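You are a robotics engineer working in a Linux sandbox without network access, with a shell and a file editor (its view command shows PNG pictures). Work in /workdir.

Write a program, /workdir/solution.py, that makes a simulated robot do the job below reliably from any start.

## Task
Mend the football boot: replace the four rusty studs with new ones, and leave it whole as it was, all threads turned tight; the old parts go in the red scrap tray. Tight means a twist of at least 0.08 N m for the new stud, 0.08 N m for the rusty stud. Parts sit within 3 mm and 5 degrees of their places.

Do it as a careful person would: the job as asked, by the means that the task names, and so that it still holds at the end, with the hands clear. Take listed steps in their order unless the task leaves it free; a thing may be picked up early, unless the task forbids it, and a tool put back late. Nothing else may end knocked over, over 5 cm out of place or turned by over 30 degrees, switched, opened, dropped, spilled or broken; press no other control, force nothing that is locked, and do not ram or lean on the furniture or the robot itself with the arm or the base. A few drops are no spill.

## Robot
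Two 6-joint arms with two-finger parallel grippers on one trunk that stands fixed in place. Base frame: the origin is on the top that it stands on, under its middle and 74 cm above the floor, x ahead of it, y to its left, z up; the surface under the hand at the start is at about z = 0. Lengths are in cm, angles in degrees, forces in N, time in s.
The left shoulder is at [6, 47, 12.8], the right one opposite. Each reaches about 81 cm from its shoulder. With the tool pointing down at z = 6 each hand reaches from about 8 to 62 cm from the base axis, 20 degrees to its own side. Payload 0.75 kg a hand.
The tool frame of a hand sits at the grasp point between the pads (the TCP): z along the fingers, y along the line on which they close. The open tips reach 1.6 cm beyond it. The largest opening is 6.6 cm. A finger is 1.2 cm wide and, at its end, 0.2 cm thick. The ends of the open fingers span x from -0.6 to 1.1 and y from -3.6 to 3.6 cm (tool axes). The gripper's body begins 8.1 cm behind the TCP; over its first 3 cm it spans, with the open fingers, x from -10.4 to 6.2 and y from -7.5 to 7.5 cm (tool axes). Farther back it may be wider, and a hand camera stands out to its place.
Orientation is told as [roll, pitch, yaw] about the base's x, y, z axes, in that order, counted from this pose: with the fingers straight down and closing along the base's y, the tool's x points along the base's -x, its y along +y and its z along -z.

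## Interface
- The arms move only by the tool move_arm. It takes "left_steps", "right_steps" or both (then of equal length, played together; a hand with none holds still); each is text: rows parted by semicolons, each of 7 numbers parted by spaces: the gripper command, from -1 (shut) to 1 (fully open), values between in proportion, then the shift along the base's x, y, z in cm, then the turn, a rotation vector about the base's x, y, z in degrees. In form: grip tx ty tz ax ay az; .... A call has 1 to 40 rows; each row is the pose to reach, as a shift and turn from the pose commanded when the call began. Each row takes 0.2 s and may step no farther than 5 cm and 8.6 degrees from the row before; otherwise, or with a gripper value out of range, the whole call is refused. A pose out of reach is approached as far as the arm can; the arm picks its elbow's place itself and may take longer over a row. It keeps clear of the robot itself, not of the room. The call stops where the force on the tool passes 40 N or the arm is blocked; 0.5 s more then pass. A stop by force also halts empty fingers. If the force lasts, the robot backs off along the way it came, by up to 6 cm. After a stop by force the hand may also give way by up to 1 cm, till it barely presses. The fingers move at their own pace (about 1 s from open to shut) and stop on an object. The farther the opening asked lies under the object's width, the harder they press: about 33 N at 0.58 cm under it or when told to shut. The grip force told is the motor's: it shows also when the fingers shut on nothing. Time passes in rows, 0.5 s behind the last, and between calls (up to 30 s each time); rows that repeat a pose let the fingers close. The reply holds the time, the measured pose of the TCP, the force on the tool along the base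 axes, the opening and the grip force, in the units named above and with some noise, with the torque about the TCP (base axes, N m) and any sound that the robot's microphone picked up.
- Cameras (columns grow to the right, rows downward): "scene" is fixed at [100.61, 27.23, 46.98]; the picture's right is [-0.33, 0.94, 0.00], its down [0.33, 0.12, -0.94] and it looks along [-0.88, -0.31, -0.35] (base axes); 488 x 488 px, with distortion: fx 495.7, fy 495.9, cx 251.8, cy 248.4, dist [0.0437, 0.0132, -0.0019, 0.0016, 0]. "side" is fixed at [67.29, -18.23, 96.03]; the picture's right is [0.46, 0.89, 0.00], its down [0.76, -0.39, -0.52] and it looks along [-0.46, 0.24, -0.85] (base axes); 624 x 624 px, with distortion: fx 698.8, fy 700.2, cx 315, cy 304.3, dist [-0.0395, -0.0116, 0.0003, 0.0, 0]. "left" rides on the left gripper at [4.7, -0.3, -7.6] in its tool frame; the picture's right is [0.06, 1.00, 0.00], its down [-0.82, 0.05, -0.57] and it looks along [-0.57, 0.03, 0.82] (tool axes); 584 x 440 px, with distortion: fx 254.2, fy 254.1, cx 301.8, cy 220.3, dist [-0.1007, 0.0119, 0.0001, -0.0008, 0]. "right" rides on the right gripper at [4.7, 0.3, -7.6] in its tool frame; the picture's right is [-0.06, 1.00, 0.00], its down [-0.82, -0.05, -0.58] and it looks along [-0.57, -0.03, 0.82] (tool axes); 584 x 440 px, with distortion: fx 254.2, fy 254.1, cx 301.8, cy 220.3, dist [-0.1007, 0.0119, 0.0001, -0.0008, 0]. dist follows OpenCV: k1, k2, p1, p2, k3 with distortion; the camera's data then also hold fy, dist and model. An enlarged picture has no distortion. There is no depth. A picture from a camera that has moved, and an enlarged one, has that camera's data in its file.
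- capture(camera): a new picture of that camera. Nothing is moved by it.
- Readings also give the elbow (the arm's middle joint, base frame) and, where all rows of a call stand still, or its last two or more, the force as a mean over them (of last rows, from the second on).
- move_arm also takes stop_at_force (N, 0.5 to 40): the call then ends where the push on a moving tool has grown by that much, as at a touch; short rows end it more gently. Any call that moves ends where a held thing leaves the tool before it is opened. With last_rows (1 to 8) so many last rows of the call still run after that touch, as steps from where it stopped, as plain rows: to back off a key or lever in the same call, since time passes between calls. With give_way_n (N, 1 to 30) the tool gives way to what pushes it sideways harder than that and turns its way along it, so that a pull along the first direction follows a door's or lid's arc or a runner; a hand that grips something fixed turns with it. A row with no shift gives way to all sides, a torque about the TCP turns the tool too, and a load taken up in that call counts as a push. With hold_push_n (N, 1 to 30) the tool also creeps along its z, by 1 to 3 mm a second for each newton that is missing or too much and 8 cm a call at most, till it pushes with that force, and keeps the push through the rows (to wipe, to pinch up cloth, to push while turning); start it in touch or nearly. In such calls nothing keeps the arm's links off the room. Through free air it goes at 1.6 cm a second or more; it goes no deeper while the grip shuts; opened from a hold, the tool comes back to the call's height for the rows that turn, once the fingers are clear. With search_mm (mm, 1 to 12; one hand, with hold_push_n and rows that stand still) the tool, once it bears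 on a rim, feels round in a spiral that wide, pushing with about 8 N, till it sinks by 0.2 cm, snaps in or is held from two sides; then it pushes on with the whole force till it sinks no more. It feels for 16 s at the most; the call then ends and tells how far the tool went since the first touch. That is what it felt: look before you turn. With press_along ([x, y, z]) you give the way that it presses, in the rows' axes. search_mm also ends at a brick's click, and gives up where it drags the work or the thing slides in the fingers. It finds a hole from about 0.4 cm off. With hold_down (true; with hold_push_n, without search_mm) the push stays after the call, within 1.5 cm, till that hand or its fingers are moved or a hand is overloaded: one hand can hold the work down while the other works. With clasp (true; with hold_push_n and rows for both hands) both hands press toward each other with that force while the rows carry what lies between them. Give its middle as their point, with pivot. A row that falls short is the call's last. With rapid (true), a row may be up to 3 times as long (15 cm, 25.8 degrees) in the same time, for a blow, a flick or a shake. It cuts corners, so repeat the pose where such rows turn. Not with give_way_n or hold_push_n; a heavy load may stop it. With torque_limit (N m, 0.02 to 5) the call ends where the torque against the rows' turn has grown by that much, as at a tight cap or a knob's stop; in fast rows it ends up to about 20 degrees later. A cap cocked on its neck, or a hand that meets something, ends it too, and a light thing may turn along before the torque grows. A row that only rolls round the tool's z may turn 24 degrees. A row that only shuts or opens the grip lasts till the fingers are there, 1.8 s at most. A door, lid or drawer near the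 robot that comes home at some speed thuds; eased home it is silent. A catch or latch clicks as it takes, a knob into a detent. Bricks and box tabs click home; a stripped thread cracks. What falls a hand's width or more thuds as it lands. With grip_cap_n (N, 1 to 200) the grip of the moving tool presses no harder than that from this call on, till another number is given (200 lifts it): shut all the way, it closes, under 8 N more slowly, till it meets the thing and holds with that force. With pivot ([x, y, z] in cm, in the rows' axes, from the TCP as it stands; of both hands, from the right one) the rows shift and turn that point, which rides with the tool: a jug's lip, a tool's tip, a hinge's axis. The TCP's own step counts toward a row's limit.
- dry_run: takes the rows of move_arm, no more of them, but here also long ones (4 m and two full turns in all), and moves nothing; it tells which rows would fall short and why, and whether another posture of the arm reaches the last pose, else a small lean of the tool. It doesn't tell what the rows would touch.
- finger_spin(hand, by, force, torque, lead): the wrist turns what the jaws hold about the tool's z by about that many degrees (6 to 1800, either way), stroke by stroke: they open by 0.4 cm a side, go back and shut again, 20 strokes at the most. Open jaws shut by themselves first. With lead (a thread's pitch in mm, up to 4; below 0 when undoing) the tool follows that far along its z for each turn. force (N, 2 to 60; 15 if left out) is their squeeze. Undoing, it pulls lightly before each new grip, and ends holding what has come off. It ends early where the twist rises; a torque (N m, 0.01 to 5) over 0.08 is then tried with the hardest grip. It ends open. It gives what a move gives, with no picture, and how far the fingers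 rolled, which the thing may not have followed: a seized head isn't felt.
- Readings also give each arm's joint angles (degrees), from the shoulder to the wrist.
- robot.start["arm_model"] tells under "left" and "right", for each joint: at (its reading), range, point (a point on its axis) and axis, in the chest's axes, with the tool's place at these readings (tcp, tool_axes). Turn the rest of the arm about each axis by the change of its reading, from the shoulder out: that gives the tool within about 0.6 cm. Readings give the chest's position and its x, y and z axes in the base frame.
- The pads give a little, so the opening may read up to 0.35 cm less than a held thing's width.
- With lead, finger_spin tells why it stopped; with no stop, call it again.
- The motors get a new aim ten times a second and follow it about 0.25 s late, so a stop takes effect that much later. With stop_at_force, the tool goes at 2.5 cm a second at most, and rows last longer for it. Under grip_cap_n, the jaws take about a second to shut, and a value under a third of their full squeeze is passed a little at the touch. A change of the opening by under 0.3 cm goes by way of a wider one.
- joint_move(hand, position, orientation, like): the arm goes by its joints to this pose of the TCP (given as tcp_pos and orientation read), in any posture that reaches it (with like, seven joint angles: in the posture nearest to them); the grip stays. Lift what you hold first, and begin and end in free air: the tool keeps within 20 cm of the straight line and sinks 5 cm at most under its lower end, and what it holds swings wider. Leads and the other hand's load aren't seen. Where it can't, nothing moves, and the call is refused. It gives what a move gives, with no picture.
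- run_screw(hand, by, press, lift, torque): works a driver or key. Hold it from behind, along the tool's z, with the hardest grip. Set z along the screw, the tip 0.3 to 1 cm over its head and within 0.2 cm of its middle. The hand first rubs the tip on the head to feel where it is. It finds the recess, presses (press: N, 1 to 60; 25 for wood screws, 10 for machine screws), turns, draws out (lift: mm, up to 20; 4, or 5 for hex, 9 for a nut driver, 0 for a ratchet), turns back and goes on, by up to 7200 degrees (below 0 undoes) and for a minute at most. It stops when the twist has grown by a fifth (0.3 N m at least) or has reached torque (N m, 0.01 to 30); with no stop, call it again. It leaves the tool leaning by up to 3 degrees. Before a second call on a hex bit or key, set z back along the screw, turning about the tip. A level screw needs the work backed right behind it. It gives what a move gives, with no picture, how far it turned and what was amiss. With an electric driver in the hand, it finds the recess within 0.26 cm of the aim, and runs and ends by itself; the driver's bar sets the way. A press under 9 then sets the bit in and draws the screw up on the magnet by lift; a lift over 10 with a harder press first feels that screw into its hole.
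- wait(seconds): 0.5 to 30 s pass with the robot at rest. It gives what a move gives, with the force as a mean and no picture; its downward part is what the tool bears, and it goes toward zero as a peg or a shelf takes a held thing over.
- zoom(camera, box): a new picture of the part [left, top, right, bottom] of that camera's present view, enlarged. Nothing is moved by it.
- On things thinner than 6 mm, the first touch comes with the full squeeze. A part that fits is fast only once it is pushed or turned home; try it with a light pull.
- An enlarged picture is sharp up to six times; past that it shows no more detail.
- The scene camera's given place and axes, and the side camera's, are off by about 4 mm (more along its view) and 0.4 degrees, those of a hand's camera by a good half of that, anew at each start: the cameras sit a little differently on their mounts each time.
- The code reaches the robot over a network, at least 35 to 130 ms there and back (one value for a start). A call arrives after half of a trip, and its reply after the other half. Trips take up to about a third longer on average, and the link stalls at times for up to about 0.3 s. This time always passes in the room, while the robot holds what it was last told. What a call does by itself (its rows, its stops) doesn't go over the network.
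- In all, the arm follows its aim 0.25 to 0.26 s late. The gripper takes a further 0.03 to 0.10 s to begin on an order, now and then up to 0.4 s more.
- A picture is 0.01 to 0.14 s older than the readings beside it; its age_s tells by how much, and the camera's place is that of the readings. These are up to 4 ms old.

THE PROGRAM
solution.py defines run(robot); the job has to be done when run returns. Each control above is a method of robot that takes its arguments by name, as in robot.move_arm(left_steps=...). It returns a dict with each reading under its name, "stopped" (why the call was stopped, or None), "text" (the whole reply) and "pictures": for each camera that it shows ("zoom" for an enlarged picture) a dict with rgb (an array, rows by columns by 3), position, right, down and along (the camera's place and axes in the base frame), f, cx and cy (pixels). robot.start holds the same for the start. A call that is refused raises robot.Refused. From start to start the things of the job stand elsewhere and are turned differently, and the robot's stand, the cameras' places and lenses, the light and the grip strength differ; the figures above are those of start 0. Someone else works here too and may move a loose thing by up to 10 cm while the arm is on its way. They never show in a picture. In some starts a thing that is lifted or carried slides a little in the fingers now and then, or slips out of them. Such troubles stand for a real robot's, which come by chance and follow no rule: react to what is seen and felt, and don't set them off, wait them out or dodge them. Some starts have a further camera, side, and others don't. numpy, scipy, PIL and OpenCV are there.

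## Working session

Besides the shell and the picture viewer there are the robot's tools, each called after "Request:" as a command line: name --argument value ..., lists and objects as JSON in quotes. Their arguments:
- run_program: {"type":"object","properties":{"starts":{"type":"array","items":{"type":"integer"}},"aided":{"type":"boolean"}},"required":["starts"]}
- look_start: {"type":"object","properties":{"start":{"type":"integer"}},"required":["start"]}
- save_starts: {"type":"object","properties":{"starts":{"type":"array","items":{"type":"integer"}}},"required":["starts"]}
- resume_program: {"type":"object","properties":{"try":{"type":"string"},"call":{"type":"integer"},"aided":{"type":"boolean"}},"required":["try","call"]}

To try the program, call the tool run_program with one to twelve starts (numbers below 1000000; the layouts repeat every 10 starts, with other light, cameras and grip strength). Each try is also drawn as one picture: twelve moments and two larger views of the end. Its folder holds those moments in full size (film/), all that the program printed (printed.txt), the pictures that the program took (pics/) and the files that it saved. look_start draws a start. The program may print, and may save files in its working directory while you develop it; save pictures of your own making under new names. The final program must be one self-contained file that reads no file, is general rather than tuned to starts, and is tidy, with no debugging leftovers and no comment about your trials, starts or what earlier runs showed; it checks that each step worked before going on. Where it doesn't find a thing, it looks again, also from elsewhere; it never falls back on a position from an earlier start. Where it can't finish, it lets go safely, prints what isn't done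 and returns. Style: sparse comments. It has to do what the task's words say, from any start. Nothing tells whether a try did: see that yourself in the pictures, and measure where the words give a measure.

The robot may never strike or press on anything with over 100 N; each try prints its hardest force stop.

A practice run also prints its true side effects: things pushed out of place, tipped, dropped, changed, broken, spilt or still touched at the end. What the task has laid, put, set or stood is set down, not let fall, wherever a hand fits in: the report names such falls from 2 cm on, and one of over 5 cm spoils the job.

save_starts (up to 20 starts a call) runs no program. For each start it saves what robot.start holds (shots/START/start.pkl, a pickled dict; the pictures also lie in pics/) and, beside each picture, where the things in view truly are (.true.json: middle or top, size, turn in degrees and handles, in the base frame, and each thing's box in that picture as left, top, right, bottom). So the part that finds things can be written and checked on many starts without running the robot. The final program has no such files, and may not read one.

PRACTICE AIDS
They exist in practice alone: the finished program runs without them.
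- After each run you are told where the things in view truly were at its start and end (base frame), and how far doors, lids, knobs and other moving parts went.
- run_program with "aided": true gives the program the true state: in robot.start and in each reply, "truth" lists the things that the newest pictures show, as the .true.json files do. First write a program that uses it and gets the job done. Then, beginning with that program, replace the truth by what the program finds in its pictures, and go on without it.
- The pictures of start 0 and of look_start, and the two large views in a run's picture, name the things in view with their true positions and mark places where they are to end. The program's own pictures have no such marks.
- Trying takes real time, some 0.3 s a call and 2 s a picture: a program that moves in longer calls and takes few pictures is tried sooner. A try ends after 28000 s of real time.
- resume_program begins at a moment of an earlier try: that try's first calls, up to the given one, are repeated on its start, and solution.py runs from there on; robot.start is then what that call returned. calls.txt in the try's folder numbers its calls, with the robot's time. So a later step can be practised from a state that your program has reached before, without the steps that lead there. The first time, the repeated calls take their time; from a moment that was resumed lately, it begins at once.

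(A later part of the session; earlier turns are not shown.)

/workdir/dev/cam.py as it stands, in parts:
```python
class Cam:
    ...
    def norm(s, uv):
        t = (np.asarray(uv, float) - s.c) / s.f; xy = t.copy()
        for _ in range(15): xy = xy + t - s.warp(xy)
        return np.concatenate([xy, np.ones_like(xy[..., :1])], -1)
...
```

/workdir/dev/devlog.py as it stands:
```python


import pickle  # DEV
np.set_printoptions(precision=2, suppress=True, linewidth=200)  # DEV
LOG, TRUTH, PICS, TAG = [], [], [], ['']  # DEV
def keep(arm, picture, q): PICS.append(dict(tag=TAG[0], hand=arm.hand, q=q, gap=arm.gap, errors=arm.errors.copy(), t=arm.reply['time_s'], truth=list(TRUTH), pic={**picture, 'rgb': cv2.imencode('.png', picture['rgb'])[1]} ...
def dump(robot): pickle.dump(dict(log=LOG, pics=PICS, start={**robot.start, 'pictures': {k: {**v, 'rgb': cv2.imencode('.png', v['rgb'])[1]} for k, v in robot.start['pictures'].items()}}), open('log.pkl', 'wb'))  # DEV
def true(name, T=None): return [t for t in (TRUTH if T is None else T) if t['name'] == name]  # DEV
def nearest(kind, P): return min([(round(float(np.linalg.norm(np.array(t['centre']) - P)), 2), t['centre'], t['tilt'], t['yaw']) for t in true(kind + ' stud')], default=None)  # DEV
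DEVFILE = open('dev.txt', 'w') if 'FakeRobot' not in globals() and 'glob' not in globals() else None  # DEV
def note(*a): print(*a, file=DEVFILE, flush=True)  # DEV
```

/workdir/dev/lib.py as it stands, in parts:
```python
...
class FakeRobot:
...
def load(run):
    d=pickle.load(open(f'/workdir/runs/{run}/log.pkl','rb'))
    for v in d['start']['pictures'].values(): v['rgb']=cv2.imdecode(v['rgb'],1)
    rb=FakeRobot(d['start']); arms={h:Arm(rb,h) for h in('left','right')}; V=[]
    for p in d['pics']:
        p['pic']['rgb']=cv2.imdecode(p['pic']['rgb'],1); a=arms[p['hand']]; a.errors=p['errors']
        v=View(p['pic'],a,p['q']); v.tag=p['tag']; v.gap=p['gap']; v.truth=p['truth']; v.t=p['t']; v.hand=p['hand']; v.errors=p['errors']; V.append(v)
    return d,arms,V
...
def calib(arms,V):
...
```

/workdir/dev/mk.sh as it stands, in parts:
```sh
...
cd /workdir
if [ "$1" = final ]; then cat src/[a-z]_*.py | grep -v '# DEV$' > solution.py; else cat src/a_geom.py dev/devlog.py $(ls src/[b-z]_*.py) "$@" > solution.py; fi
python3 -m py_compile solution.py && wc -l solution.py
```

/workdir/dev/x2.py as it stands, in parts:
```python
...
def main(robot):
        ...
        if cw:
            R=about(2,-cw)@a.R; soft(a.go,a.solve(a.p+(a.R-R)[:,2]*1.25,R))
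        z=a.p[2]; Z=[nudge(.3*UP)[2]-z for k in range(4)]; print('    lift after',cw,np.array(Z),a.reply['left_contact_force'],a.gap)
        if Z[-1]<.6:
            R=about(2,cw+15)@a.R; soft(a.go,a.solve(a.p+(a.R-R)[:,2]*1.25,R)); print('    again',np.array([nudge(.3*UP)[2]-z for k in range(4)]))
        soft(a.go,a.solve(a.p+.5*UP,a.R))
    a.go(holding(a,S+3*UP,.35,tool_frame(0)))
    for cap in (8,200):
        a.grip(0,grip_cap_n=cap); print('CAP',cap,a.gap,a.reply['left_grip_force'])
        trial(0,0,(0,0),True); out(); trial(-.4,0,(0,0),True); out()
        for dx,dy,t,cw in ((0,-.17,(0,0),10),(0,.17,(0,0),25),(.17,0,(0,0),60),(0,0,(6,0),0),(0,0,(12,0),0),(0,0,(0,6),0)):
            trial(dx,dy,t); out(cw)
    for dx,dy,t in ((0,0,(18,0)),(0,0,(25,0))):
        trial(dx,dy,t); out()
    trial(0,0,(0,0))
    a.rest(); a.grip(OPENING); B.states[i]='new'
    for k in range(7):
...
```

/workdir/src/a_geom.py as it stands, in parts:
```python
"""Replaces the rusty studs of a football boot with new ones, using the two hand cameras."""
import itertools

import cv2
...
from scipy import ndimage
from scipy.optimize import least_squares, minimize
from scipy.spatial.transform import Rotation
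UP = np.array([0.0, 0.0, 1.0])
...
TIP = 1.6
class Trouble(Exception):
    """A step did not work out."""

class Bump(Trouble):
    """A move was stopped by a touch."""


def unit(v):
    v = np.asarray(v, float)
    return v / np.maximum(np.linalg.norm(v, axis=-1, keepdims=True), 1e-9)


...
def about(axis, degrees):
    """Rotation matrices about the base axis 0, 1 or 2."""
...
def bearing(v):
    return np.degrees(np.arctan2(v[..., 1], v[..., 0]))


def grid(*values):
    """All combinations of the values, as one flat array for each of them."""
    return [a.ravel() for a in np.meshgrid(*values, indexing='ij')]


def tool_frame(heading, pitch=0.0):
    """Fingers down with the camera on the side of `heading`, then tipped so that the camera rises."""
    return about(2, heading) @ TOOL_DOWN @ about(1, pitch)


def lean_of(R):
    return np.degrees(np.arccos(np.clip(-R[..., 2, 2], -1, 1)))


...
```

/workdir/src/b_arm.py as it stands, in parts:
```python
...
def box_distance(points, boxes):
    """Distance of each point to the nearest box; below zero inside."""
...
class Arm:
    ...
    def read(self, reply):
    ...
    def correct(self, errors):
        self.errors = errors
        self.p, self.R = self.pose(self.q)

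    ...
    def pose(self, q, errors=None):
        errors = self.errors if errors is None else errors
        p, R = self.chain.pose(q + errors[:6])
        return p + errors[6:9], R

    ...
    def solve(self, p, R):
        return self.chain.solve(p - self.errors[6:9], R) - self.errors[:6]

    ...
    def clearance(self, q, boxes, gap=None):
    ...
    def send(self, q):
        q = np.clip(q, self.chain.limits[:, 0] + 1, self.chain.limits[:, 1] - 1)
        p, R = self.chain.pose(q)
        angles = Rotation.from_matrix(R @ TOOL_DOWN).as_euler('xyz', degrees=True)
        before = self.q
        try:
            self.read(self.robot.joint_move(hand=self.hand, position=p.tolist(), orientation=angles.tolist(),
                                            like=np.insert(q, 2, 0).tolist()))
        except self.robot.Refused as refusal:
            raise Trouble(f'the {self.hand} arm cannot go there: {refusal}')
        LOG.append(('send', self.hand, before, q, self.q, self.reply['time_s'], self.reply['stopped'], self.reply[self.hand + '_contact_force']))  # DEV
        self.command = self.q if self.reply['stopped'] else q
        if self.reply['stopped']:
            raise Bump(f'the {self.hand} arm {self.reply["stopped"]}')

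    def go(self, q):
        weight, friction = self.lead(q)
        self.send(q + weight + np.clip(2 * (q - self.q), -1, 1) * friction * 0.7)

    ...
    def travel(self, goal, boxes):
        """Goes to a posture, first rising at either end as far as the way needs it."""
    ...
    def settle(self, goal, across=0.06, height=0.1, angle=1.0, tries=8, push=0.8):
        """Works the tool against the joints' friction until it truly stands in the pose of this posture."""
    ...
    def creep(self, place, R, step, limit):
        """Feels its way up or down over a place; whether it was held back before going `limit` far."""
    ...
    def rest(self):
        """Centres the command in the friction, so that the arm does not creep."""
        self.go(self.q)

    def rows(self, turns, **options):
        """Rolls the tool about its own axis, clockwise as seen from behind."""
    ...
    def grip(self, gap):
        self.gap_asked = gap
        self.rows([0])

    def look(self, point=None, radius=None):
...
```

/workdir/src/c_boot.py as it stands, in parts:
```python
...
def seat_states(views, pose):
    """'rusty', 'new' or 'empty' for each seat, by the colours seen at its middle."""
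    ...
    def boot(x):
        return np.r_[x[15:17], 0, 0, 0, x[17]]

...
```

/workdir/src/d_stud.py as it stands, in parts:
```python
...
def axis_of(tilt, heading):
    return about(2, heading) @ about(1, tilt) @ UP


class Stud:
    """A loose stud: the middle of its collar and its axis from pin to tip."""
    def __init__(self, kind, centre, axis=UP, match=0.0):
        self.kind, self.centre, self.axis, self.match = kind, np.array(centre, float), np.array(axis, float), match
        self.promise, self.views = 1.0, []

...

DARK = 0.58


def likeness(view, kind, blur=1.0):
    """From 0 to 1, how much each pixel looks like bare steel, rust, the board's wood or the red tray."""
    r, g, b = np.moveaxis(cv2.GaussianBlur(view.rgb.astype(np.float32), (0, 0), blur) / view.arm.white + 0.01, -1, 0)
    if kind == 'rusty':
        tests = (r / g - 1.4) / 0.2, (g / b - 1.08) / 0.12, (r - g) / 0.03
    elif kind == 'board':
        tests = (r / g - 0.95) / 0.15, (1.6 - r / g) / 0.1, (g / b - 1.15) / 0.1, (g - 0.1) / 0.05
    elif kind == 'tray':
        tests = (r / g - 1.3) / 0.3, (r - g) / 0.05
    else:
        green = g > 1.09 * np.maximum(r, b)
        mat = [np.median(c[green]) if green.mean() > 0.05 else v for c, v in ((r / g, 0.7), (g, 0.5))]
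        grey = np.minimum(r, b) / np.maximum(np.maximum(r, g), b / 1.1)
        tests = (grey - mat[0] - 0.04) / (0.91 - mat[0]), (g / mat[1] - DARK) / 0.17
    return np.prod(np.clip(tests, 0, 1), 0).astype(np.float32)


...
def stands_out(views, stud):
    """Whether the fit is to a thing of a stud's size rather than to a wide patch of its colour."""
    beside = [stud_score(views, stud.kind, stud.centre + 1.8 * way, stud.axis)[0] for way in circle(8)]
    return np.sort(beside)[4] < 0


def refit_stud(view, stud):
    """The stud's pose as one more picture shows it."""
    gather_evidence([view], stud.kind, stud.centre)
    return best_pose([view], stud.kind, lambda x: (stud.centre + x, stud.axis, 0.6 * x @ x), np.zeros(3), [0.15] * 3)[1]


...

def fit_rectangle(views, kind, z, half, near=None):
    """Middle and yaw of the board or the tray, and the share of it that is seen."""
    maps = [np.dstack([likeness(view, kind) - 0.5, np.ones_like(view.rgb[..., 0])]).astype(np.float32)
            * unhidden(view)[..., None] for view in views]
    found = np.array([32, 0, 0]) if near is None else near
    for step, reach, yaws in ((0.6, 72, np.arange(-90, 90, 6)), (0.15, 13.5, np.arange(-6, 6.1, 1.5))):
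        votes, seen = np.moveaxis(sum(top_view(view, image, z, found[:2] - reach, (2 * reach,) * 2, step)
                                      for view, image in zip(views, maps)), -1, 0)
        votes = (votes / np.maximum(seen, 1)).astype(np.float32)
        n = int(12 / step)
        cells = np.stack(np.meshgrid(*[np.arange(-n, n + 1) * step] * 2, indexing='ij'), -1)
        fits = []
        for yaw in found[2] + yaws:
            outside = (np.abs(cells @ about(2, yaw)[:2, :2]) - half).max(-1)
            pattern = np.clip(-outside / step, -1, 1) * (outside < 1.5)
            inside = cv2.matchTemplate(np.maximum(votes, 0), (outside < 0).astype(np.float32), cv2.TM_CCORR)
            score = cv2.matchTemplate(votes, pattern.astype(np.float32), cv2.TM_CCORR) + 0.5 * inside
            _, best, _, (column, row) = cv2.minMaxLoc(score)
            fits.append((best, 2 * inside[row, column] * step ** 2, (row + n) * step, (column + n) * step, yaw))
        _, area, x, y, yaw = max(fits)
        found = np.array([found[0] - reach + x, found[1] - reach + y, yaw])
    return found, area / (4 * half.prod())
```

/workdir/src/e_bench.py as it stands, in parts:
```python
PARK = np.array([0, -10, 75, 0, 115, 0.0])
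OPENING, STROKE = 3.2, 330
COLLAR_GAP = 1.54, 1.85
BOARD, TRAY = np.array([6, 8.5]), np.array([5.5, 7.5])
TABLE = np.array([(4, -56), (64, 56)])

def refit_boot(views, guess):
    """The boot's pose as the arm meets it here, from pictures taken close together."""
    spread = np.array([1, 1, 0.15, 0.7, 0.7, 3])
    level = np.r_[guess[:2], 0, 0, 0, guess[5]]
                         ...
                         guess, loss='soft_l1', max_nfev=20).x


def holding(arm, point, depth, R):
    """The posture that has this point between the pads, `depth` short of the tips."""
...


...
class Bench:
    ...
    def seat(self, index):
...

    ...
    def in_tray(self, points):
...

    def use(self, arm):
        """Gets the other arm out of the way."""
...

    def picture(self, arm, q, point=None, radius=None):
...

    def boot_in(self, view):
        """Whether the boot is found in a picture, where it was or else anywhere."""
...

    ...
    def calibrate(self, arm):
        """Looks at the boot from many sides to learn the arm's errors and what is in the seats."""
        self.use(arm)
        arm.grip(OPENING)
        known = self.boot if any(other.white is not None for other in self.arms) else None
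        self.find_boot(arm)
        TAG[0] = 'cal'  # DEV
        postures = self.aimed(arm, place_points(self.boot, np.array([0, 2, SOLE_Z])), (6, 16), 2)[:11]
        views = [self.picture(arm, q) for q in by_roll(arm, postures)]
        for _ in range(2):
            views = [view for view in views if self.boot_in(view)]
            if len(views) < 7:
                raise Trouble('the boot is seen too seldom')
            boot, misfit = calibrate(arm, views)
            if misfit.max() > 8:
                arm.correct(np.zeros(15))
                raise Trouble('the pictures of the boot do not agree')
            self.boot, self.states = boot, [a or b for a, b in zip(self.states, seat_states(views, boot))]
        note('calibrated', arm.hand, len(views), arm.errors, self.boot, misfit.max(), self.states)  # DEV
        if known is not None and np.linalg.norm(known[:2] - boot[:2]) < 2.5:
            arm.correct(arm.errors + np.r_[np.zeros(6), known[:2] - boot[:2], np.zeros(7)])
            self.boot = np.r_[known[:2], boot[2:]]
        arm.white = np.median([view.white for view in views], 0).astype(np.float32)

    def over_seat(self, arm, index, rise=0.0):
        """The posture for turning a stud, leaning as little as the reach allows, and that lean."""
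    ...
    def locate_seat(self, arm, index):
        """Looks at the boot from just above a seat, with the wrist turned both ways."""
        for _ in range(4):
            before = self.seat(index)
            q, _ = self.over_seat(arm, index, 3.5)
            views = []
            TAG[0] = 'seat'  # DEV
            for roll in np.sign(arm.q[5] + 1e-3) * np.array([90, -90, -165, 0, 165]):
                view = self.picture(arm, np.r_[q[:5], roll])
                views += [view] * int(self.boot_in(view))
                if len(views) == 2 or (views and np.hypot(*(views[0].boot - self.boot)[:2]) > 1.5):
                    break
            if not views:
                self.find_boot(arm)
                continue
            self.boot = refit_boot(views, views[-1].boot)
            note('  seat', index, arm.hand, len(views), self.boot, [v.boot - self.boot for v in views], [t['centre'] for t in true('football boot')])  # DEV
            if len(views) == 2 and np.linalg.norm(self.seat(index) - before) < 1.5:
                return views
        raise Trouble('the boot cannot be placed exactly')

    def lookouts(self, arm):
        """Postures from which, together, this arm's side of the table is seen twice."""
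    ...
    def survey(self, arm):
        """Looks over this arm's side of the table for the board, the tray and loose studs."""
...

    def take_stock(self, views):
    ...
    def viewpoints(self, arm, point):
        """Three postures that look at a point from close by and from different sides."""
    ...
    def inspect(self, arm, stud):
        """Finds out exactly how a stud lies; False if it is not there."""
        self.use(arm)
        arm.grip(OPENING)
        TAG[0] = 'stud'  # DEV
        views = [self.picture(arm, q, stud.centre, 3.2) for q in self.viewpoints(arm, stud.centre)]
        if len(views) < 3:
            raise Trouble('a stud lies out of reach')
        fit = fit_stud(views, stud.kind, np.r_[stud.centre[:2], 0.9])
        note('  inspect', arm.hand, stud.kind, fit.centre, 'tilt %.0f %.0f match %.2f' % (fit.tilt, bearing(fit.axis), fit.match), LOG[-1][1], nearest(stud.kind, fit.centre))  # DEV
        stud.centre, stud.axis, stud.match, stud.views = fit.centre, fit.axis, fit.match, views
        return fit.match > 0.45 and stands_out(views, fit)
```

```bash
cd /workdir; python3 - <<'E'
s=open('src/d_stud.py').read()
s=s.replace("DARK = 0.58\n\n\n","").replace("(g / mat[1] - DARK)","(g / mat[1] - 0.58)")
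open('src/d_stud.py','w').write(s)
s=open('src/e_bench.py').read()
s=s.replace("TABLE = np.array([(4, -56), (64, 56)])","TABLE = np.array([(7, -56), (64, 56)])")
s=s.replace("""            note('  seat', index, arm.hand, len(views), self.boot, [v.boot - self.boot for v in views], [t['centre'] for t in true('football boot')])  # DEV
            if len(views) == 2 and np.linalg.norm(self.seat(index) - before) < 1.5:
                return views
""","""            note('  seat', index, arm.hand, len(views), self.boot, seat_states(views, self.boot)[index], [(t['centre'], t['yaw']) for t in true('football boot')])  # DEV
            if len(views) == 2 and np.linalg.norm(self.seat(index) - before) < 1.5:
                return seat_states(views, self.boot)[index]
""").replace('"""Looks at the boot from just above a seat, with the wrist turned both ways."""','"""Looks at the boot from just above a seat, with the wrist turned both ways; returns what is in it."""\n        self.use(arm)')
s=s.replace("stud.centre, stud.axis, stud.match, stud.views = fit.centre, fit.axis, fit.match, views\n        return fit.match > 0.45 and stands_out(views, fit)\n","""if fit.match < 0.45 or not stands_out(views, fit) or not 0.3 < fit.centre[2] < 3.3:
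            self.studs.remove(stud)
            return False
        stud.centre, stud.axis, stud.seen_by = fit.centre, fit.axis, arm
        return True
""")
open('src/e_bench.py','w').write(s)
s=open('src/d_stud.py').read()
s=s.replace("self.promise, self.views = 1.0, []","self.promise, self.seen_by = 2.0, None")
open('src/d_stud.py','w').write(s)
E
cat > src/f_job.py <<'E'


DEPTH = 0.35  # how far the tips reach past the middle of a loose stud's collar
Way = collections.namedtuple('Way', 'cost arm pitch R opening')


class Hands(Bench):
    """Ways of taking, setting down and turning studs."""

    def __init__(self, robot):
        super().__init__(robot)
        self.held = None
        self.trim = dict.fromkeys(self.arms, 0.0)
        self.strokes = collections.Counter()

    def ways(self, arm, stud, leave_out=None, twist=0):
        """The best pose of the hand round a stud, for each pitch of the fingers against the stud's axis."""
        spin, pitch = grid(range(0, 360, 15), range(-135, 136, 5))
        R = about(2, bearing(stud.axis)) @ about(1, stud.tilt) @ tool_frame(spin, pitch)
        good = (lean_of(R) < (72 if twist else 56)) & (np.abs(R[:, 2, 1]) < 0.1)
        R, pitch = R[good], pitch[good]
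        postures = np.array([holding(arm, stud.centre, DEPTH, R), holding(arm, stud.centre, DEPTH - 3.5, R),
                             holding(arm, stud.centre, DEPTH, about(2, -twist) @ R)])
        slack = np.where(np.ptp(postures[..., 5], axis=0) < 90, arm.slack(postures).min(0), -1)
        R, pitch, postures, slack = R[slack > 0], pitch[slack > 0], postures[:, slack > 0], slack[slack > 0]
        boxes = [b for b in self.boxes(stud if leave_out is None else leave_out) if box_distance(stud.centre, [b]) < 30]
        effort = (lean_of(R) / 25 + np.abs(postures[0, :, 3]) / 60 + np.maximum(1 - slack / 8, 0)
                  + np.maximum(-pitch, 0) / 60)
        ways = {}
        for opening, extra in ((OPENING, 0), (2.6, 0.7)):
            room = arm.clearance(postures[:3 if twist else 2], boxes, opening).min(0)
            costs = effort + extra + 3 * np.maximum(0.8 - room, 0)
            for k in np.flatnonzero(room > 0.25):
                if pitch[k] not in ways or costs[k] < ways[pitch[k]].cost:
                    ways[pitch[k]] = Way(costs[k], arm, pitch[k], R[k], opening)
        return ways

    def check_hold(self, arm):
        if arm.gap < 0.4:
            self.held = None
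            raise Trouble('the stud has slipped out of the fingers')
        if self.held.kind == 'new' and not COLLAR_GAP[0] < arm.gap < COLLAR_GAP[1]:
            raise Trouble('the stud is not held by its collar')

    def pick(self, stud, way):
        arm, R = way.arm, way.R
        self.use(arm)
        arm.grip(way.opening)
        TAG[0] = 'pick'  # DEV
        above = holding(arm, stud.centre, DEPTH - 3.5, R)
        fit = refit_stud(self.picture(arm, above, stud.centre, 2.6), stud)
        note('  pick', arm.hand, stud.kind, 'pitch', way.pitch, 'lean %.0f' % lean_of(R), 'cost %.1f' % way.cost, way.opening, 'shift', fit.centre - stud.centre, 'match %.2f' % fit.match, nearest(stud.kind, fit.centre))  # DEV
        stud.seen_by = None
        if fit.match < 0.4 or np.linalg.norm(fit.centre - stud.centre) > 0.4:
            raise Trouble('the stud is no longer where it was seen')
        arm.go(holding(arm, fit.centre, DEPTH - 0.4, R))
        arm.settle(holding(arm, fit.centre, DEPTH, R))
        arm.rest()
        arm.grip(0)
        note('     gap', arm.gap, arm.p + (TIP - DEPTH) * arm.R[:, 2] - fit.centre, arm.reply[arm.hand + '_grip_force'])  # DEV
        if not COLLAR_GAP[0] < arm.gap < COLLAR_GAP[1] and (stud.kind == 'new' or arm.gap < 1.2):
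            raise Trouble('the fingers missed the collar')
        self.studs.remove(stud)
        self.held = stud
        arm.go(above)
        self.check_hold(arm)

    def lower(self, arm, centre, R):
        """Brings the stud in the fingers down onto what is under this place."""
        q = holding(arm, centre + 0.6 * UP, DEPTH, R)
        with contextlib.suppress(Bump):
            arm.go(q + 0.1 * (arm.q - q))
            arm.settle(q)
            arm.creep(arm.pose(q)[0], R, -0.24, 2)

    def release(self, arm, opening=OPENING):
        """Opens the fingers where they are and draws them back."""
        arm.rest()
        arm.grip(opening)
        self.held = None
        for way in (unit(UP - arm.R[:, 2]), UP, unit(UP + unit(arm.chain.shoulder - arm.p))):
            q = arm.solve(arm.p + 3.5 * way, arm.R)
            if arm.slack(q) > -3:
                return arm.go(q)
        arm.go(arm.q - [0, 5, 0, 0, 0, 0])

    def set_down(self, place, way):
        arm = way.arm
        arm.travel(holding(arm, place.centre, DEPTH - 3.5, way.R), self.boxes())
        self.check_hold(arm)
        self.lower(arm, place.centre, way.R)
        note('  set down', arm.hand, place.centre, 'tilt %.0f' % place.tilt, 'lean %.0f' % lean_of(way.R), arm.p + (TIP - DEPTH) * arm.R[:, 2] - place.centre, arm.gap, arm.reply['time_s'])  # DEV
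        if arm.gap < 0.4:
            self.check_hold(arm)
        self.release(arm, way.opening)

    def insert(self, index, pitch, arm):
        """Sets the stud in the fingers into a socket and starts its thread."""
        seen = self.locate_seat(arm, index)
        if seen not in ('empty', None):
            self.states[index] = seen
            raise Trouble('the socket is not empty')
        way = self.seat_ways(arm, index).get(pitch)
        if way is None:
            raise Trouble('the socket is out of reach')
        TAG[0] = 'insert'  # DEV
        before = self.seat(index)
        view = self.picture(arm, holding(arm, before + 0.9 * UP, DEPTH - 4.2, way.R))
        if self.boot_in(view):
            self.boot = refit_boot([view], view.boot)
        note('  insert', index, arm.hand, 'pitch', pitch, 'cost %.1f' % way.cost, 'shift', self.seat(index) - before, 'stud off', (lambda t: t and (arm.R.T @ (np.array(t[1]) - np.array(true('football boot')[0]['centre']) + np.r_[self.boot[:2], 7.3] - 0.2 * UP - arm.p) - [0, 0, TIP - DEPTH], t[2]))(true('football boot') and nearest('new', arm.p)))  # DEV
        if np.linalg.norm(self.seat(index) - before) > 1:
            raise Trouble('the boot has moved')
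        across = unit(way.R[:, 1] * [1, 1, 0])
        along = np.cross(across, UP)
        for a, b in ((0, 0), (0.28, 0), (-0.28, 0), (0, 0.28), (0, -0.28), (0.55, 0), (-0.55, 0)):
            self.check_hold(arm)
            centre = self.seat(index) + 0.9 * UP + a * along + b * across
            self.lower(arm, centre, way.R)
            note('     lowered', a, b, arm.p + (TIP - DEPTH) * arm.R[:, 2] - centre, arm.gap, arm.reply['stopped'] is not None)  # DEV
            if self.thread_takes(arm):
                self.states[index], self.strokes[index] = 'new', 0
                self.release(arm, way.opening)
                return
        raise Trouble('the stud does not find the socket')

    def thread_takes(self, arm):
        """Twists the stud a little and tries it with a light pull."""
        centre, R = arm.p + (TIP - DEPTH) * arm.R[:, 2], arm.R
        for angle in (7, 14, 21):
            with contextlib.suppress(Bump):
                arm.go(holding(arm, centre, DEPTH, about(2, -angle) @ R))
        return self.resists_pull(arm)

    def resists_pull(self, arm):
        z = arm.p[2]  # DEV
        held_back = arm.creep(arm.p, arm.R, 0.3, 0.65)
        note('     pull', held_back, '%.2f' % (arm.p[2] - z), arm.gap, arm.reply[arm.hand + '_contact_force'], arm.reply['time_s'])  # DEV
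        return held_back

    def seat_ways(self, arm, index):
        return self.ways(arm, Stud('new', self.seat(index) + 0.9 * UP), index, twist=21)

    def take_hold(self, arm, index, sense, rise):
        """Shuts the fingers on the collar of a stud in its seat, with the wrist wound back for a stroke."""
        for attempt in range(5):
            roll = -sense * arm.chain.sign[5] * STROKE / 2
            q = np.r_[self.over_seat(arm, index, rise + self.trim[arm])[0][:5], roll]
            arm.grip(OPENING)
            if np.linalg.norm(arm.pose(q)[0] - arm.p) > 0.8:
                arm.travel(np.r_[self.over_seat(arm, index, 2.5)[0][:5], roll], self.boxes(index))
            arm.go(q)
            arm.settle(q)
            arm.rest()
            arm.grip(0)
            note('     hold', index, arm.hand, 'gap', arm.gap, arm.p - arm.pose(q)[0], 'trim %.2f' % self.trim[arm], arm.reply[arm.hand + '_contact_force'], arm.reply['time_s'])  # DEV
            if COLLAR_GAP[0] < arm.gap < COLLAR_GAP[1]:
                return
            if 1 < arm.gap < 2.3:
                self.trim[arm] = np.clip(self.trim[arm] + (0.2 if arm.gap > COLLAR_GAP[1] else -0.2), -0.6, 0.6)
            if attempt % 2 or not 1 < arm.gap < 2.3:
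                self.release(arm)
                self.locate_seat(arm, index)
        raise Trouble('the fingers do not find the collar')

    def unscrew(self, arm, index):
        """Turns a rusty stud until it comes away in the fingers."""
        for _ in range(9):
            self.take_hold(arm, index, -1, min(0.06 * self.strokes[index], 0.25))
            arm.roll(-STROKE)
            self.strokes[index] += 1
            if self.strokes[index] > 3 and not self.resists_pull(arm):
                arm.go(np.r_[self.over_seat(arm, index, 3.5)[0][:5], arm.q[5]])
                if arm.gap > 0.4:
                    self.states[index], self.held = 'empty', Stud('rusty', arm.p)
                    return
                raise Trouble('the fingers came up without the stud')
            arm.rest()
        raise Trouble('the rusty stud does not come free')

    def tighten(self, arm, index):
        """Turns a new stud home until the wrist feels well over the twist asked for."""
        for _ in range(9):
            self.take_hold(arm, index, 1, max(0.25 - 0.06 * self.strokes[index], 0))
            stopped = arm.roll(STROKE - 30, torque_limit=0.14)
            self.strokes[index] += not stopped
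            note('     stroke', self.strokes[index], 'q6 %.0f' % arm.q[5], 'twist %.2f' % arm.twist, arm.gap, stopped and stopped[:70])  # DEV
            firm = 0
            while stopped and arm.q[5] * arm.chain.sign[5] < STROKE / 2 and firm > -6:
                arm.roll(6)
                firm += 1 if arm.twist > 0.17 else -1
                note('        twist %.2f' % arm.twist, 'q6 %.0f' % arm.q[5], arm.gap)  # DEV
                if arm.twist > 0.17 and self.still_tight(arm):
                    self.release(arm)
                    return
        raise Trouble('the new stud does not come tight')

    def still_tight(self, arm):
        arm.roll(3)
        note('        then %.2f' % arm.twist, 'q6 %.0f' % arm.q[5], arm.gap)  # DEV
        return arm.twist > 0.17


class Job(Hands):
    """Decides what is to be done next, and what to do when a step fails."""

    def __init__(self, robot):
        super().__init__(robot)
        self.slack_seats = set()
        self.scrapped = self.removed = 0
        self.failures = collections.Counter()

    def nearest_first(self, point):
        return sorted(self.arms, key=lambda arm: np.linalg.norm(point[:2] - arm.chain.shoulder[:2]))

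    def turner(self, index, preferred=None):
        arms = self.nearest_first(self.seat(index))
        return min(arms, key=lambda arm: self.over_seat(arm, index)[1] - 3 * (arm is preferred))

    def free_spots(self, arms, near):
        """Clear places on the table within easy reach of these arms."""
        x, y = grid(range(12, 56, 2), range(-44, 45, 2))
        points, boxes = np.c_[x, y, np.full(len(x), 0.9)], self.boxes()
        room = np.minimum(box_distance(points, boxes) + 4, box_distance(points + 10 * UP, boxes))
        reach = np.array([np.linalg.norm((points - arm.chain.shoulder)[:, :2], axis=1) for arm in arms])
        worth = np.minimum(room, 12) - 0.5 * np.maximum(np.abs(reach - 38) - 6, 0).max(0)
        worth = np.where((room > 7) & ~self.in_tray(points), worth - 0.05 * np.linalg.norm(points - near, axis=1), -99)
        for _ in range(4):
            spot = points[worth.argmax()]
            worth[np.linalg.norm(points - spot, axis=1) < 6] = -99
            yield spot

    def waysides(self, kind, arm, near, shared):
        """Poses in which a stud could be left on the table, the handiest first."""
        for arms in ([self.arms, [arm]] if shared else [[arm], self.arms]):
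            spots = list(self.free_spots(arms, near))
            yield from (Stud(kind, spot) for spot in spots)
            yield from (Stud(kind, spot, axis_of(90, heading)) for spot in spots[:2] for heading in range(0, 360, 45))

    def pair(self, takes, leaves):
        """The cheapest way to take a stud and to leave it again without changing the grip."""
        pairs = [(takes[pitch].cost + leaves[pitch].cost, takes[pitch], leaves[pitch]) for pitch in takes if pitch in leaves]
        return min(pairs, key=lambda pair: pair[0], default=(99, None, None))

    def leave_on_table(self, place, way):
        self.set_down(place, way)
        self.studs.append(place)

    def relocate(self, stud, usable):
        """Moves a stud that cannot be used as it lies to where, and into a pose in which, it can."""
        for arm in self.nearest_first(stud.centre):
            takes = self.ways(arm, stud)
            for place in self.waysides(stud.kind, arm, stud.centre, stud.tilt < 150) if takes else ():
                _, take, leave = self.pair(takes, self.ways(arm, place, stud))
                if take and usable(place):
                    if stud.seen_by is arm:
                        self.pick(stud, take)
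                        self.leave_on_table(place, leave)
                    else:
                        self.inspect(arm, stud)
                    return
        stud.seen_by, stud.promise = None, stud.promise - 1
        raise Trouble(f'a {stud.kind} stud lies where the fingers cannot take it')

    def inspected(self, kind, count):
        """Up to so many loose studs whose pose is known; the table is searched again if some are missing."""
        for arm in [None] + self.nearest_first(max((a.p for a in self.arms), key=lambda p: -abs(p[1]))):
            if arm:
                self.survey(arm)
            found = []
            for stud in sorted((s for s in self.studs if s.kind == kind), key=lambda s: -s.promise - 9 * bool(s.seen_by)):
                for looker in self.nearest_first(stud.centre):
                    if len(found) < count and stud in self.studs and not stud.seen_by:
                        with contextlib.suppress(OutOfReach):
                            self.inspect(looker, stud)
                found += [stud] * bool(stud.seen_by)
            if len(found) >= count:
                break
        if not found:
            raise Trouble(f'no loose {kind} stud is to be seen')
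        return found[:count]

    def tray_place(self, axis):
        along = about(2, self.tray[2]) @ [0, (-1.4, 1.4, -4.2, 4.2)[self.scrapped % 4], 0]
        return Stud('rusty', np.r_[self.tray[:2], 1.3] + along, axis)

    def tray_ways(self, arm, tilt):
        ways = {}
        for heading in range(0, 360, 90) if 20 < tilt < 160 else [0]:
            for pitch, way in self.ways(arm, self.tray_place(axis_of(tilt, self.tray[2] + heading))).items():
                ways[pitch] = min(way, ways.get(pitch, way), key=lambda w: w.cost)
        return ways

    def to_tray(self, arm, pitch, tilt):
        """Sets the stud in the fingers down in the tray, after a last look at where that stands."""
        TAG[0] = 'tray'  # DEV
        for _ in range(4):
            way = self.tray_ways(arm, tilt).get(pitch)
            if way is None:
                break
            place = self.tray_place(UP)
            view = self.picture(arm, holding(arm, place.centre, DEPTH - 6, way.R))
            self.check_hold(arm)
            tray, share = fit_rectangle([view], 'tray', 2, TRAY, self.tray, 0)
            note('  tray', tray, '%.2f' % share, self.tray, [(t['centre'], t['yaw']) for t in true('red scrap tray')])  # DEV
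            if share > 0.3 and np.linalg.norm(tray[:2] - self.tray[:2]) < 1.3 and abs(tray[2] - self.tray[2]) < 10:
                self.set_down(place, way)
                self.scrapped += 1
                return
            self.take_stock([self.picture(arm, q) for q in self.lookouts(arm)])
        raise Trouble('the tray is not within reach')

    def remove(self, index):
        if self.tray is None:
            for arm in self.arms:
                self.survey(arm)
            if self.tray is None:
                raise Trouble('the tray is not to be seen')
        arm = self.turner(index, self.nearest_first(self.tray)[0])
        arm.grip(OPENING)
        seen = self.locate_seat(arm, index)
        if seen == 'empty' and self.strokes[index]:
            self.states[index] = seen
            self.removed += 1
            return
        self.unscrew(arm, index)
        self.removed += 1
        if 0 in self.tray_ways(arm, 0):
            self.to_tray(arm, 0, 0)
        else:
            self.put_aside(arm, 0, self.scrap_plan)

    def put_aside(self, arm, pitch, plan=None):
        for place in self.waysides(self.held.kind, arm, arm.p, plan is not None):
            way = self.ways(arm, place).get(pitch)
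            if way and (plan is None or plan(place)[1]):
                return self.leave_on_table(place, way)
        raise Trouble('there is no room to set the stud down')

    def scrap_plan(self, stud):
        return min((self.pair(self.ways(arm, stud), self.tray_ways(arm, stud.tilt)) for arm in self.arms), key=lambda p: p[0])

    def scrap(self):
        stud, = self.inspected('rusty', 1)
        _, take, _ = self.scrap_plan(stud)
        if take is None:
            self.relocate(stud, lambda place: self.scrap_plan(place)[1])
        elif stud.seen_by is not take.arm:
            self.inspect(take.arm, stud)
        else:
            self.pick(stud, take)
            self.grasp = take
            self.to_tray(take.arm, take.pitch, stud.tilt)

    def fit(self):
        """Shares the new studs out among the empty sockets and sets in the most awkward one."""
        empty = [index for index, state in enumerate(self.states) if state == 'empty']
        studs = self.inspected('new', len(empty))
        seats = [{arm: self.seat_ways(arm, index) for arm in self.arms} for index in empty]

        def plans(stud):
            takes = {arm: self.ways(arm, stud) for arm in self.arms}
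            return [min((self.pair(takes[arm], seat[arm]) for arm in self.arms), key=lambda p: p[0]) for seat in seats]

        table = [plans(stud) for stud in studs]
        costs = np.array([[plan[0] for plan in row] for row in table])
        note('  costs', costs.tolist() and str(costs.round(1).tolist()))  # DEV
        row, column = max(zip(*linear_sum_assignment(costs)), key=lambda cell: costs[cell] + 200 * studs[cell[0]].promise.__gt__(0))
        stud, (_, take, _) = studs[row], table[row][column]
        if take is None:
            self.relocate(stud, lambda place: plans(place)[column][1])
        elif stud.seen_by is not take.arm:
            self.inspect(take.arm, stud)
        else:
            self.pick(stud, take)
            self.insert(empty[column], take.pitch, take.arm)
            self.slack_seats.add(empty[column])

    def finish(self, index):
        arm = self.turner(index)
        arm.grip(OPENING)
        if self.locate_seat(arm, index) == 'empty':
            self.states[index] = 'empty'
        else:
            self.tighten(arm, index)
        self.slack_seats.remove(index)

    def prepare(self, arm):
        self.calibrate(arm)
        self.survey(arm)

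    def steps(self):
        """The steps still to be done, the most urgent first."""
        unready = [(self.prepare, arm) for arm in self.arms[::-1] if arm.white is None]
        if unready:
            return unready[:1]
        steps = [(self.scrap,)] * (self.removed > self.scrapped)
        steps += [(self.remove, index) for index, state in enumerate(self.states) if state == 'rusty']
        steps += [(self.finish, index) for index in self.slack_seats]
        return steps + [(self.fit,)] * ('empty' in self.states)

    def let_go(self):
        """Frees the hands safely after a step has failed."""
        for arm in self.arms:
            if arm.gap_asked == 0:
                if self.held and arm.gap > 0.4:
                    with contextlib.suppress(Trouble):
                        self.put_aside(arm, self.pitch)
                        continue
                self.release(arm)

    def work(self):
        for _ in range(80):
            step = next((step for step in self.steps() if self.failures[step] < 6), None)
            if step is None:
                break
            note('STEP', step[0].__name__, [getattr(a, 'hand', a) for a in step[1:]], max(a.reply['time_s'] for a in self.arms))  # DEV
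            try:
                step[0](*step[1:])
            except Trouble as trouble:
                print(f'{step[0].__name__}: {trouble}')
                note('TROUBLE', trouble)  # DEV
                self.failures[step] += 1
                with contextlib.suppress(Trouble):
                    self.let_go()


def run(robot):
    job = Job(robot)
    try:  # DEV
        job.work()  # DEV
    finally:  # DEV
        dump(robot)  # DEV
    job.work()
    for arm in job.arms:
        with contextlib.suppress(Trouble):
            arm.travel(np.r_[PARK[:5], arm.q[5]], job.boxes())
    left = job.steps()
    print('Not done: ' + ', '.join(step[0].__name__ for step in left) if left else 'The boot is mended.')
E
python3 - <<'E'
s=open('src/a_geom.py').read()
s=s.replace("import itertools\n","import collections\nimport contextlib\nimport itertools\n").replace("import least_squares, minimize","import least_squares, linear_sum_assignment, minimize")
s=s.replace('''class Bump(Trouble):''','''class OutOfReach(Trouble):
    """An arm has no posture for a step."""


class Bump(Trouble):''')
open('src/a_geom.py','w').write(s)
s=open('src/e_bench.py').read()
s=s.replace("raise Trouble('a stud lies out of reach')","raise OutOfReach('a stud cannot be seen from close by')")
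s=s.replace("""        self.use(arm)
        arm.grip(OPENING)
        TAG[0] = 'stud'  # DEV
        views = [self.picture(arm, q, stud.centre, 3.2) for q in self.viewpoints(arm, stud.centre)]
        if len(views) < 3:
            raise OutOfReach('a stud cannot be seen from close by')
""","""        postures = self.viewpoints(arm, stud.centre)
        if len(postures) < 3:
            raise OutOfReach('a stud cannot be seen from close by')
        self.use(arm)
        arm.grip(OPENING)
        TAG[0] = 'stud'  # DEV
        views = [self.picture(arm, q, stud.centre, 3.2) for q in postures]
""")
open('src/e_bench.py','w').write(s)
s=open('src/d_stud.py').read()
s=s.replace("def fit_rectangle(views, kind, z, half, near=None):","def fit_rectangle(views, kind, z, half, near=(32, 0, 0), skip=None):")
s=s.replace("    found = np.array([32, 0, 0]) if near is None else near\n","    found = np.array(near)\n")
s=s.replace("for step, reach, yaws in ((0.6, 72, np.arange(-90, 90, 6)), (0.15, 13.5, np.arange(-6, 6.1, 1.5))):","searches = (0.6, 72, np.arange(-90, 90, 6)), (0.15, 13.5, np.arange(-6, 6.1, 1.5))\n    for step, reach, yaws in searches if skip is None else [(0.3, 15, np.arange(-12, 13, 4))]:")
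open('src/d_stud.py','w').write(s)
s=open('src/b_arm.py').read()
s=s.replace("""        self.gap_asked = gap
        self.rows([0])
""","""        if gap != self.gap_asked:
            self.gap_asked = gap
            self.rows([0])
""")
open('src/b_arm.py','w').write(s)
s=open('src/f_job.py').read()
s=s.replace("        self.held = stud\n","        self.held, self.pitch = stud, way.pitch\n").replace("self.states[index], self.held = 'empty', Stud('rusty', arm.p)","self.states[index], self.held, self.pitch = 'empty', Stud('rusty', arm.p), 0").replace("        self.held = None\n        self.trim","        self.held = self.pitch = None\n        self.trim").replace("            self.grasp = take\n","")
s=s.replace("costs[cell] + 200 * studs[cell[0]].promise.__gt__(0))","(studs[cell[0]].promise > 0, costs[cell]))")
open('src/f_job.py','w').write(s)
E
cat > dev/t10.py <<'E'
exec(open('dev/lib.py').read())
import time,json
d,arms,V=load('020_start17'); out=calib(arms,V)
J=Job(FakeRobot(d['start'])); J.arms=list(arms.values())
for a in J.arms: a.correct(np.zeros(15))
for L in map(int,sys.argv[1:]):
    T=json.load(open(f'shots/{L}/pics/000_scene.true.json'))['things']
    for c in ('left','right','side'):
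        f=f'shots/{L}/pics/000_{c}.true.json'
        if os.path.exists(f): T+=[t for t in json.load(open(f))['things'] if t not in T and t.get('centre') not in [u.get('centre') for u in T]]
    b=true('football boot',T)[0]; J.boot=np.r_[b['centre'][:2],0,0,0,0]; J.states=['empty','new','empty','empty','new','empty']
    b=true('stud board',T)[0]; J.board=np.r_[b['centre'][:2],b['yaw']+90]; b=true('red scrap tray',T)[0]; J.tray=np.r_[b['centre'][:2],b['yaw']+90]
    J.studs=[]
    for t in true('new stud',T):
        if t['centre'][2]<5:
            ax=axis_of(t['tilt'],t['yaw']+90); J.studs.append(Stud('new',np.array(t['centre'])-.2*ax,ax))
    t0=time.time(); seats={i:{a:J.seat_ways(a,i) for a in J.arms} for i in (0,2,3,5)}; print('layout',L,'%.1fs'%(time.time()-t0),[(J.turner(i).hand[0],J.over_seat(J.turner(i),i)[1]) for i in seats])
    for s in J.studs:
        t0=time.time(); tk={a:J.ways(a,s) for a in J.arms}; P=[min((J.pair(tk[a],seats[i][a]) for a in J.arms),key=lambda p:p[0]) for i in seats]
        print('  ',s.centre,'%.0f'%s.tilt,['%s p%d l%.0f o%.1f c%.1f'%(p[1].arm.hand[0],p[1].pitch,lean_of(p[1].R),p[1].opening,p[0]) if p[1] else '-' for p in P],[(min(t),max(t)) if t else None for t in tk.values()] if not P[0][1] else '','%.1fs'%(time.time()-t0))
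    t0=time.time(); print('   spots',np.array(list(J.free_spots(J.arms,J.seat(0))))[:,:2].tolist(),np.array(list(J.free_spots(J.arms[:1],J.seat(0))))[:,:2].tolist(),[0 in J.tray_ways(a,0) for a in J.arms],'%.1fs'%(time.time()-t0))
E
python3 dev/t10.py 0 1 2 3 4 5 6 7 8 9 | sed 's/np.float64//g; s/np.int64//g'
```

```text
layout 0 3.1s [('l', (0.0)), ('r', (0.0)), ('r', (0.0)), ('r', (0.0))]
   [20.9 24.9  0.9] 0 ['l p0 l0 o3.2 c0.0', 'l p5 l5 o3.2 c0.4', 'l p-10 l10 o3.2 c1.4', 'l p25 l25 o3.2 c2.9']  0.4s
   [38.3 25.2  0.9] 0 ['l p0 l0 o3.2 c0.8', 'l p5 l5 o3.2 c1.0', 'l p10 l10 o3.2 c1.8', 'l p25 l25 o3.2 c2.9']  0.4s
   [37.7 16.6  0.9] 0 ['l p25 l25 o3.2 c3.0', 'l p25 l25 o3.2 c3.0', 'l p25 l25 o3.2 c2.9', 'l p25 l25 o3.2 c2.9']  0.5s
   [40.6 32.3  0.9] 0 ['l p0 l0 o3.2 c0.0', 'l p5 l5 o3.2 c0.4', 'l p10 l10 o3.2 c1.4', 'l p25 l25 o3.2 c2.7']  0.3s
   spots [[16.0, 0.0], [16.0, 6.0], [16.0, -6.0], [16.0, 12.0]] [[16.0, 12.0], [48.0, 38.0], [40.0, 44.0], [46.0, 44.0]] [False, True] 0.4s
layout 1 2.4s [('l', (0.0)), ('l', (0.0)), ('l', (2.5)), ('r', (0.0))]
   [49.1 12.7  0.9] 0 ['l p5 l5 o3.2 c0.5', 'l p5 l5 o3.2 c0.5', 'l p10 l10 o3.2 c1.1', 'l p20 l20 o3.2 c2.5']  0.3s
   [46.8 36.3  0.9] 0 ['l p0 l0 o3.2 c0.0', 'l p0 l0 o3.2 c0.0', 'l p10 l10 o3.2 c1.0', 'l p20 l20 o3.2 c2.1']  0.3s
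   [49.7 19.1  0.9] 0 ['l p0 l0 o3.2 c0.0', 'l p0 l0 o3.2 c0.0', 'l p10 l10 o3.2 c1.0', 'l p20 l20 o3.2 c2.3']  0.4s
   [41.9 32.5  1.8] 0 ['l p0 l0 o3.2 c0.7', 'l p0 l0 o3.2 c0.7', 'l p10 l10 o3.2 c1.7', 'l p20 l20 o3.2 c2.7']  0.3s
   spots [[18.0, 0.0], [18.0, 6.0], [18.0, -6.0], [24.0, 0.0]] [[20.0, 14.0], [20.0, 8.0], [14.0, 14.0], [22.0, 20.0]] [False, True] 0.3s
layout 2 3.1s [('l', (0.0)), ('r', (0.0)), ('r', (0.0)), ('r', (0.0))]
   [39.2 30.2  0.9] 0 ['l p0 l0 o3.2 c0.0', 'l p5 l5 o3.2 c0.5', 'l p10 l10 o3.2 c1.4', 'l p25 l25 o3.2 c2.7']  0.3s
   [44.8  3.6  0.9] 0 ['l p0 l0 o3.2 c0.3', 'l p5 l5 o3.2 c1.0', 'l p10 l10 o3.2 c1.5', 'l p25 l25 o3.2 c3.1']  0.4s
   [43.1 24.1  0.9] 0 ['l p0 l0 o3.2 c0.0', 'l p5 l5 o3.2 c0.4', 'l p10 l10 o3.2 c1.4', 'l p25 l25 o3.2 c2.7']  0.3s
   [35.2 39.8  0.9] 0 ['l p0 l0 o3.2 c0.0', 'l p5 l5 o3.2 c0.4', 'l p10 l10 o3.2 c1.4', 'l p25 l25 o3.2 c2.7']  0.2s
   spots [[16.0, 0.0], [16.0, 6.0], [16.0, -6.0], [16.0, 12.0]] [[16.0, 12.0], [48.0, 34.0], [16.0, 18.0], [46.0, 40.0]] [False, True] 0.4s
layout 3 3.1s [('l', (0.0)), ('r', (0.0)), ('r', (0.0)), ('r', (0.0))]
   [39.2 40.7  0.9] 0 ['l p0 l0 o3.2 c0.0', 'l p5 l5 o3.2 c0.4', 'l p10 l10 o3.2 c1.4', 'l p25 l25 o3.2 c2.7']  0.2s
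   [35.5 17.2  0.9] 0 ['l p30 l30 o3.2 c4.7', 'l p30 l30 o3.2 c4.6', 'l p30 l30 o3.2 c4.6', 'l p30 l30 o3.2 c4.5']  0.5s
   [39.  18.4  0.9] 0 ['l p5 l5 o3.2 c0.5', 'l p5 l5 o3.2 c0.6', 'l p10 l10 o3.2 c1.5', 'l p25 l25 o3.2 c2.9']  0.4s
   [44.3 -6.2  0.9] 0 ['r p-20 l20 o3.2 c3.0', 'r p10 l10 o3.2 c1.2', 'r p10 l10 o3.2 c1.2', 'r p10 l10 o3.2 c1.1']  0.4s
   spots [[16.0, 0.0], [16.0, 6.0], [16.0, -6.0], [16.0, 12.0]] [[16.0, 12.0], [46.0, 30.0], [16.0, 18.0], [48.0, 36.0]] [False, True] 0.4s
layout 4 2.4s [('l', (0.0)), ('l', (0.0)), ('l', (2.5)), ('r', (0.0))]
   [43.9 28.6  1.3] 180 ['-', '-', '-', '-'] [((-135), (135)), None] 0.1s
   [42.6  19.67  0.9 ] 90 ['-', '-', '-', '-'] [None, None] 0.0s
   [26.6 28.6  0.9] 90 ['l p65 l25 o3.2 c6.1', 'l p65 l25 o3.2 c6.2', 'l p55 l35 o3.2 c6.7', 'l p45 l45 o3.2 c7.6']  0.0s
   [48.5 24.6  0.9] 0 ['l p0 l0 o3.2 c0.0', 'l p0 l0 o3.2 c0.0', 'l p10 l10 o3.2 c1.0', 'l p20 l20 o3.2 c2.1']  0.4s
   spots [[18.0, 0.0], [18.0, 6.0], [18.0, -6.0], [24.0, 0.0]] [[20.0, 14.0], [20.0, 8.0], [14.0, 14.0], [22.0, 20.0]] [False, True] 0.3s
layout 5 3.0s [('l', (0.0)), ('r', (0.0)), ('r', (0.0)), ('r', (0.0))]
   [37.  41.4  0.9] 0 ['l p0 l0 o3.2 c0.0', 'l p5 l5 o3.2 c0.4', 'l p10 l10 o3.2 c1.4', 'l p25 l25 o3.2 c2.7']  0.2s
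   [18.7 33.1  0.9] 0 ['l p0 l0 o3.2 c0.0', 'l p5 l5 o3.2 c0.4', 'l p10 l10 o3.2 c1.4', 'l p25 l25 o3.2 c2.7']  0.3s
   [50.04 26.38  0.97] 111 ['l p70 l41 o3.2 c7.4', '-', 'l p65 l46 o3.2 c8.7', '-']  0.0s
   [43.5  5.3  0.9] 0 ['l p10 l10 o3.2 c1.1', 'l p10 l10 o3.2 c1.2', 'l p10 l10 o3.2 c1.5', 'l p25 l25 o3.2 c3.1']  0.4s
   spots [[16.0, 0.0], [16.0, 6.0], [16.0, -6.0], [16.0, 12.0]] [[16.0, 12.0], [18.0, 18.0], [12.0, 18.0], [16.0, 6.0]] [False, True] 0.3s
layout 6 3.2s [('l', (0.0)), ('r', (0.0)), ('r', (0.0)), ('r', (0.0))]
   [36.9 33.8  1.8] 0 ['l p0 l0 o3.2 c0.7', 'l p5 l5 o3.2 c1.2', 'l p10 l10 o3.2 c2.0', 'l p25 l25 o3.2 c3.4']  0.3s
   [41.5 22.9  0.9] 0 ['l p0 l0 o3.2 c0.0', 'l p5 l5 o3.2 c0.4', 'l p10 l10 o3.2 c1.4', 'l p25 l25 o3.2 c2.7']  0.4s
   [43.1 12.8  0.9] 0 ['l p5 l5 o3.2 c0.4', 'l p5 l5 o3.2 c0.5', 'l p10 l10 o3.2 c1.4', 'l p25 l25 o3.2 c2.9']  0.4s
   [41.9  4.8  0.9] 0 ['l p20 l20 o3.2 c2.5', 'l p20 l20 o3.2 c2.5', 'l p20 l20 o3.2 c2.4', 'l p25 l25 o3.2 c3.1']  0.5s
   spots [[16.0, 0.0], [16.0, 6.0], [16.0, -6.0], [16.0, 12.0]] [[16.0, 12.0], [48.0, 34.0], [16.0, 18.0], [46.0, 40.0]] [False, True] 0.3s
layout 7 3.0s [('l', (0.0)), ('r', (0.0)), ('r', (0.0)), ('r', (0.0))]
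   [42.9 35.4  0.9] 0 ['l p0 l0 o3.2 c0.0', 'l p5 l5 o3.2 c0.4', 'l p10 l10 o3.2 c1.4', 'l p25 l25 o3.2 c2.7']  0.3s
   [35.2 41.8  0.9] 0 ['l p0 l0 o3.2 c0.0', 'l p5 l5 o3.2 c0.4', 'l p10 l10 o3.2 c1.4', 'l p25 l25 o3.2 c2.7']  0.2s
   [40.5 16.9  0.9] 0 ['l p10 l10 o3.2 c1.1', 'l p10 l10 o3.2 c1.1', 'l p10 l10 o3.2 c1.5', 'l p25 l25 o3.2 c2.8']  0.5s
   [45.4  8.7  0.9] 0 ['l p0 l0 o3.2 c0.0', 'l p5 l5 o3.2 c0.4', 'l p10 l10 o3.2 c1.5', 'l p25 l25 o3.2 c3.1']  0.4s
   spots [[16.0, 0.0], [16.0, 6.0], [16.0, -6.0], [16.0, 12.0]] [[16.0, 12.0], [16.0, 18.0], [46.0, 26.0], [46.0, 44.0]] [False, True] 0.3s
layout 8 3.0s [('l', (0.0)), ('r', (0.0)), ('r', (0.0)), ('r', (0.0))]
   [44.5 25.3  0.9] 0 ['l p0 l0 o3.2 c0.0', 'l p5 l5 o3.2 c0.4', 'l p10 l10 o3.2 c1.3', 'l p25 l25 o3.2 c2.7']  0.3s
   [39.7 34.8  0.9] 0 ['l p0 l0 o3.2 c0.0', 'l p5 l5 o3.2 c0.4', 'l p10 l10 o3.2 c1.4', 'l p25 l25 o3.2 c2.7']  0.3s
   [40.8  28.62  0.9 ] 90 ['l p65 l25 o3.2 c6.2', 'l p55 l35 o3.2 c6.6', 'l p60 l30 o3.2 c6.4', 'l p-50 l40 o3.2 c8.8']  0.0s
   [38.91 23.08  0.97] 111 ['l p70 l41 o3.2 c7.2', '-', 'l p65 l46 o3.2 c8.9', '-']  0.0s
   spots [[16.0, 0.0], [16.0, 6.0], [16.0, -6.0], [16.0, 12.0]] [[16.0, 12.0], [16.0, 18.0], [48.0, 40.0], [40.0, 44.0]] [False, True] 0.4s
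layout 9 3.1s [('l', (0.0)), ('r', (0.0)), ('r', (0.0)), ('r', (0.0))]
   [41.8 13.3  0.9] 0 ['l p10 l10 o3.2 c1.6', 'l p10 l10 o3.2 c1.7', 'l p15 l15 o3.2 c1.7', 'l p25 l25 o3.2 c2.8']  0.5s
   [40.2 36.8  0.9] 0 ['l p0 l0 o3.2 c0.0', 'l p5 l5 o3.2 c0.4', 'l p10 l10 o3.2 c1.4', 'l p25 l25 o3.2 c2.7']  0.3s
   [42.7 24.6  0.9] 0 ['l p0 l0 o3.2 c0.0', 'l p5 l5 o3.2 c0.4', 'l p10 l10 o3.2 c1.4', 'l p25 l25 o3.2 c2.7']  0.3s
   [20.2 24.5  0.9] 0 ['l p0 l0 o3.2 c0.0', 'l p5 l5 o3.2 c0.5', 'l p10 l10 o3.2 c1.4', 'l p25 l25 o3.2 c2.9']  0.4s
   spots [[16.0, 0.0], [16.0, 6.0], [16.0, -6.0], [16.0, 12.0]] [[16.0, 12.0], [48.0, 42.0], [48.0, 32.0], [14.0, 18.0]] [False, True] 0.4s
```

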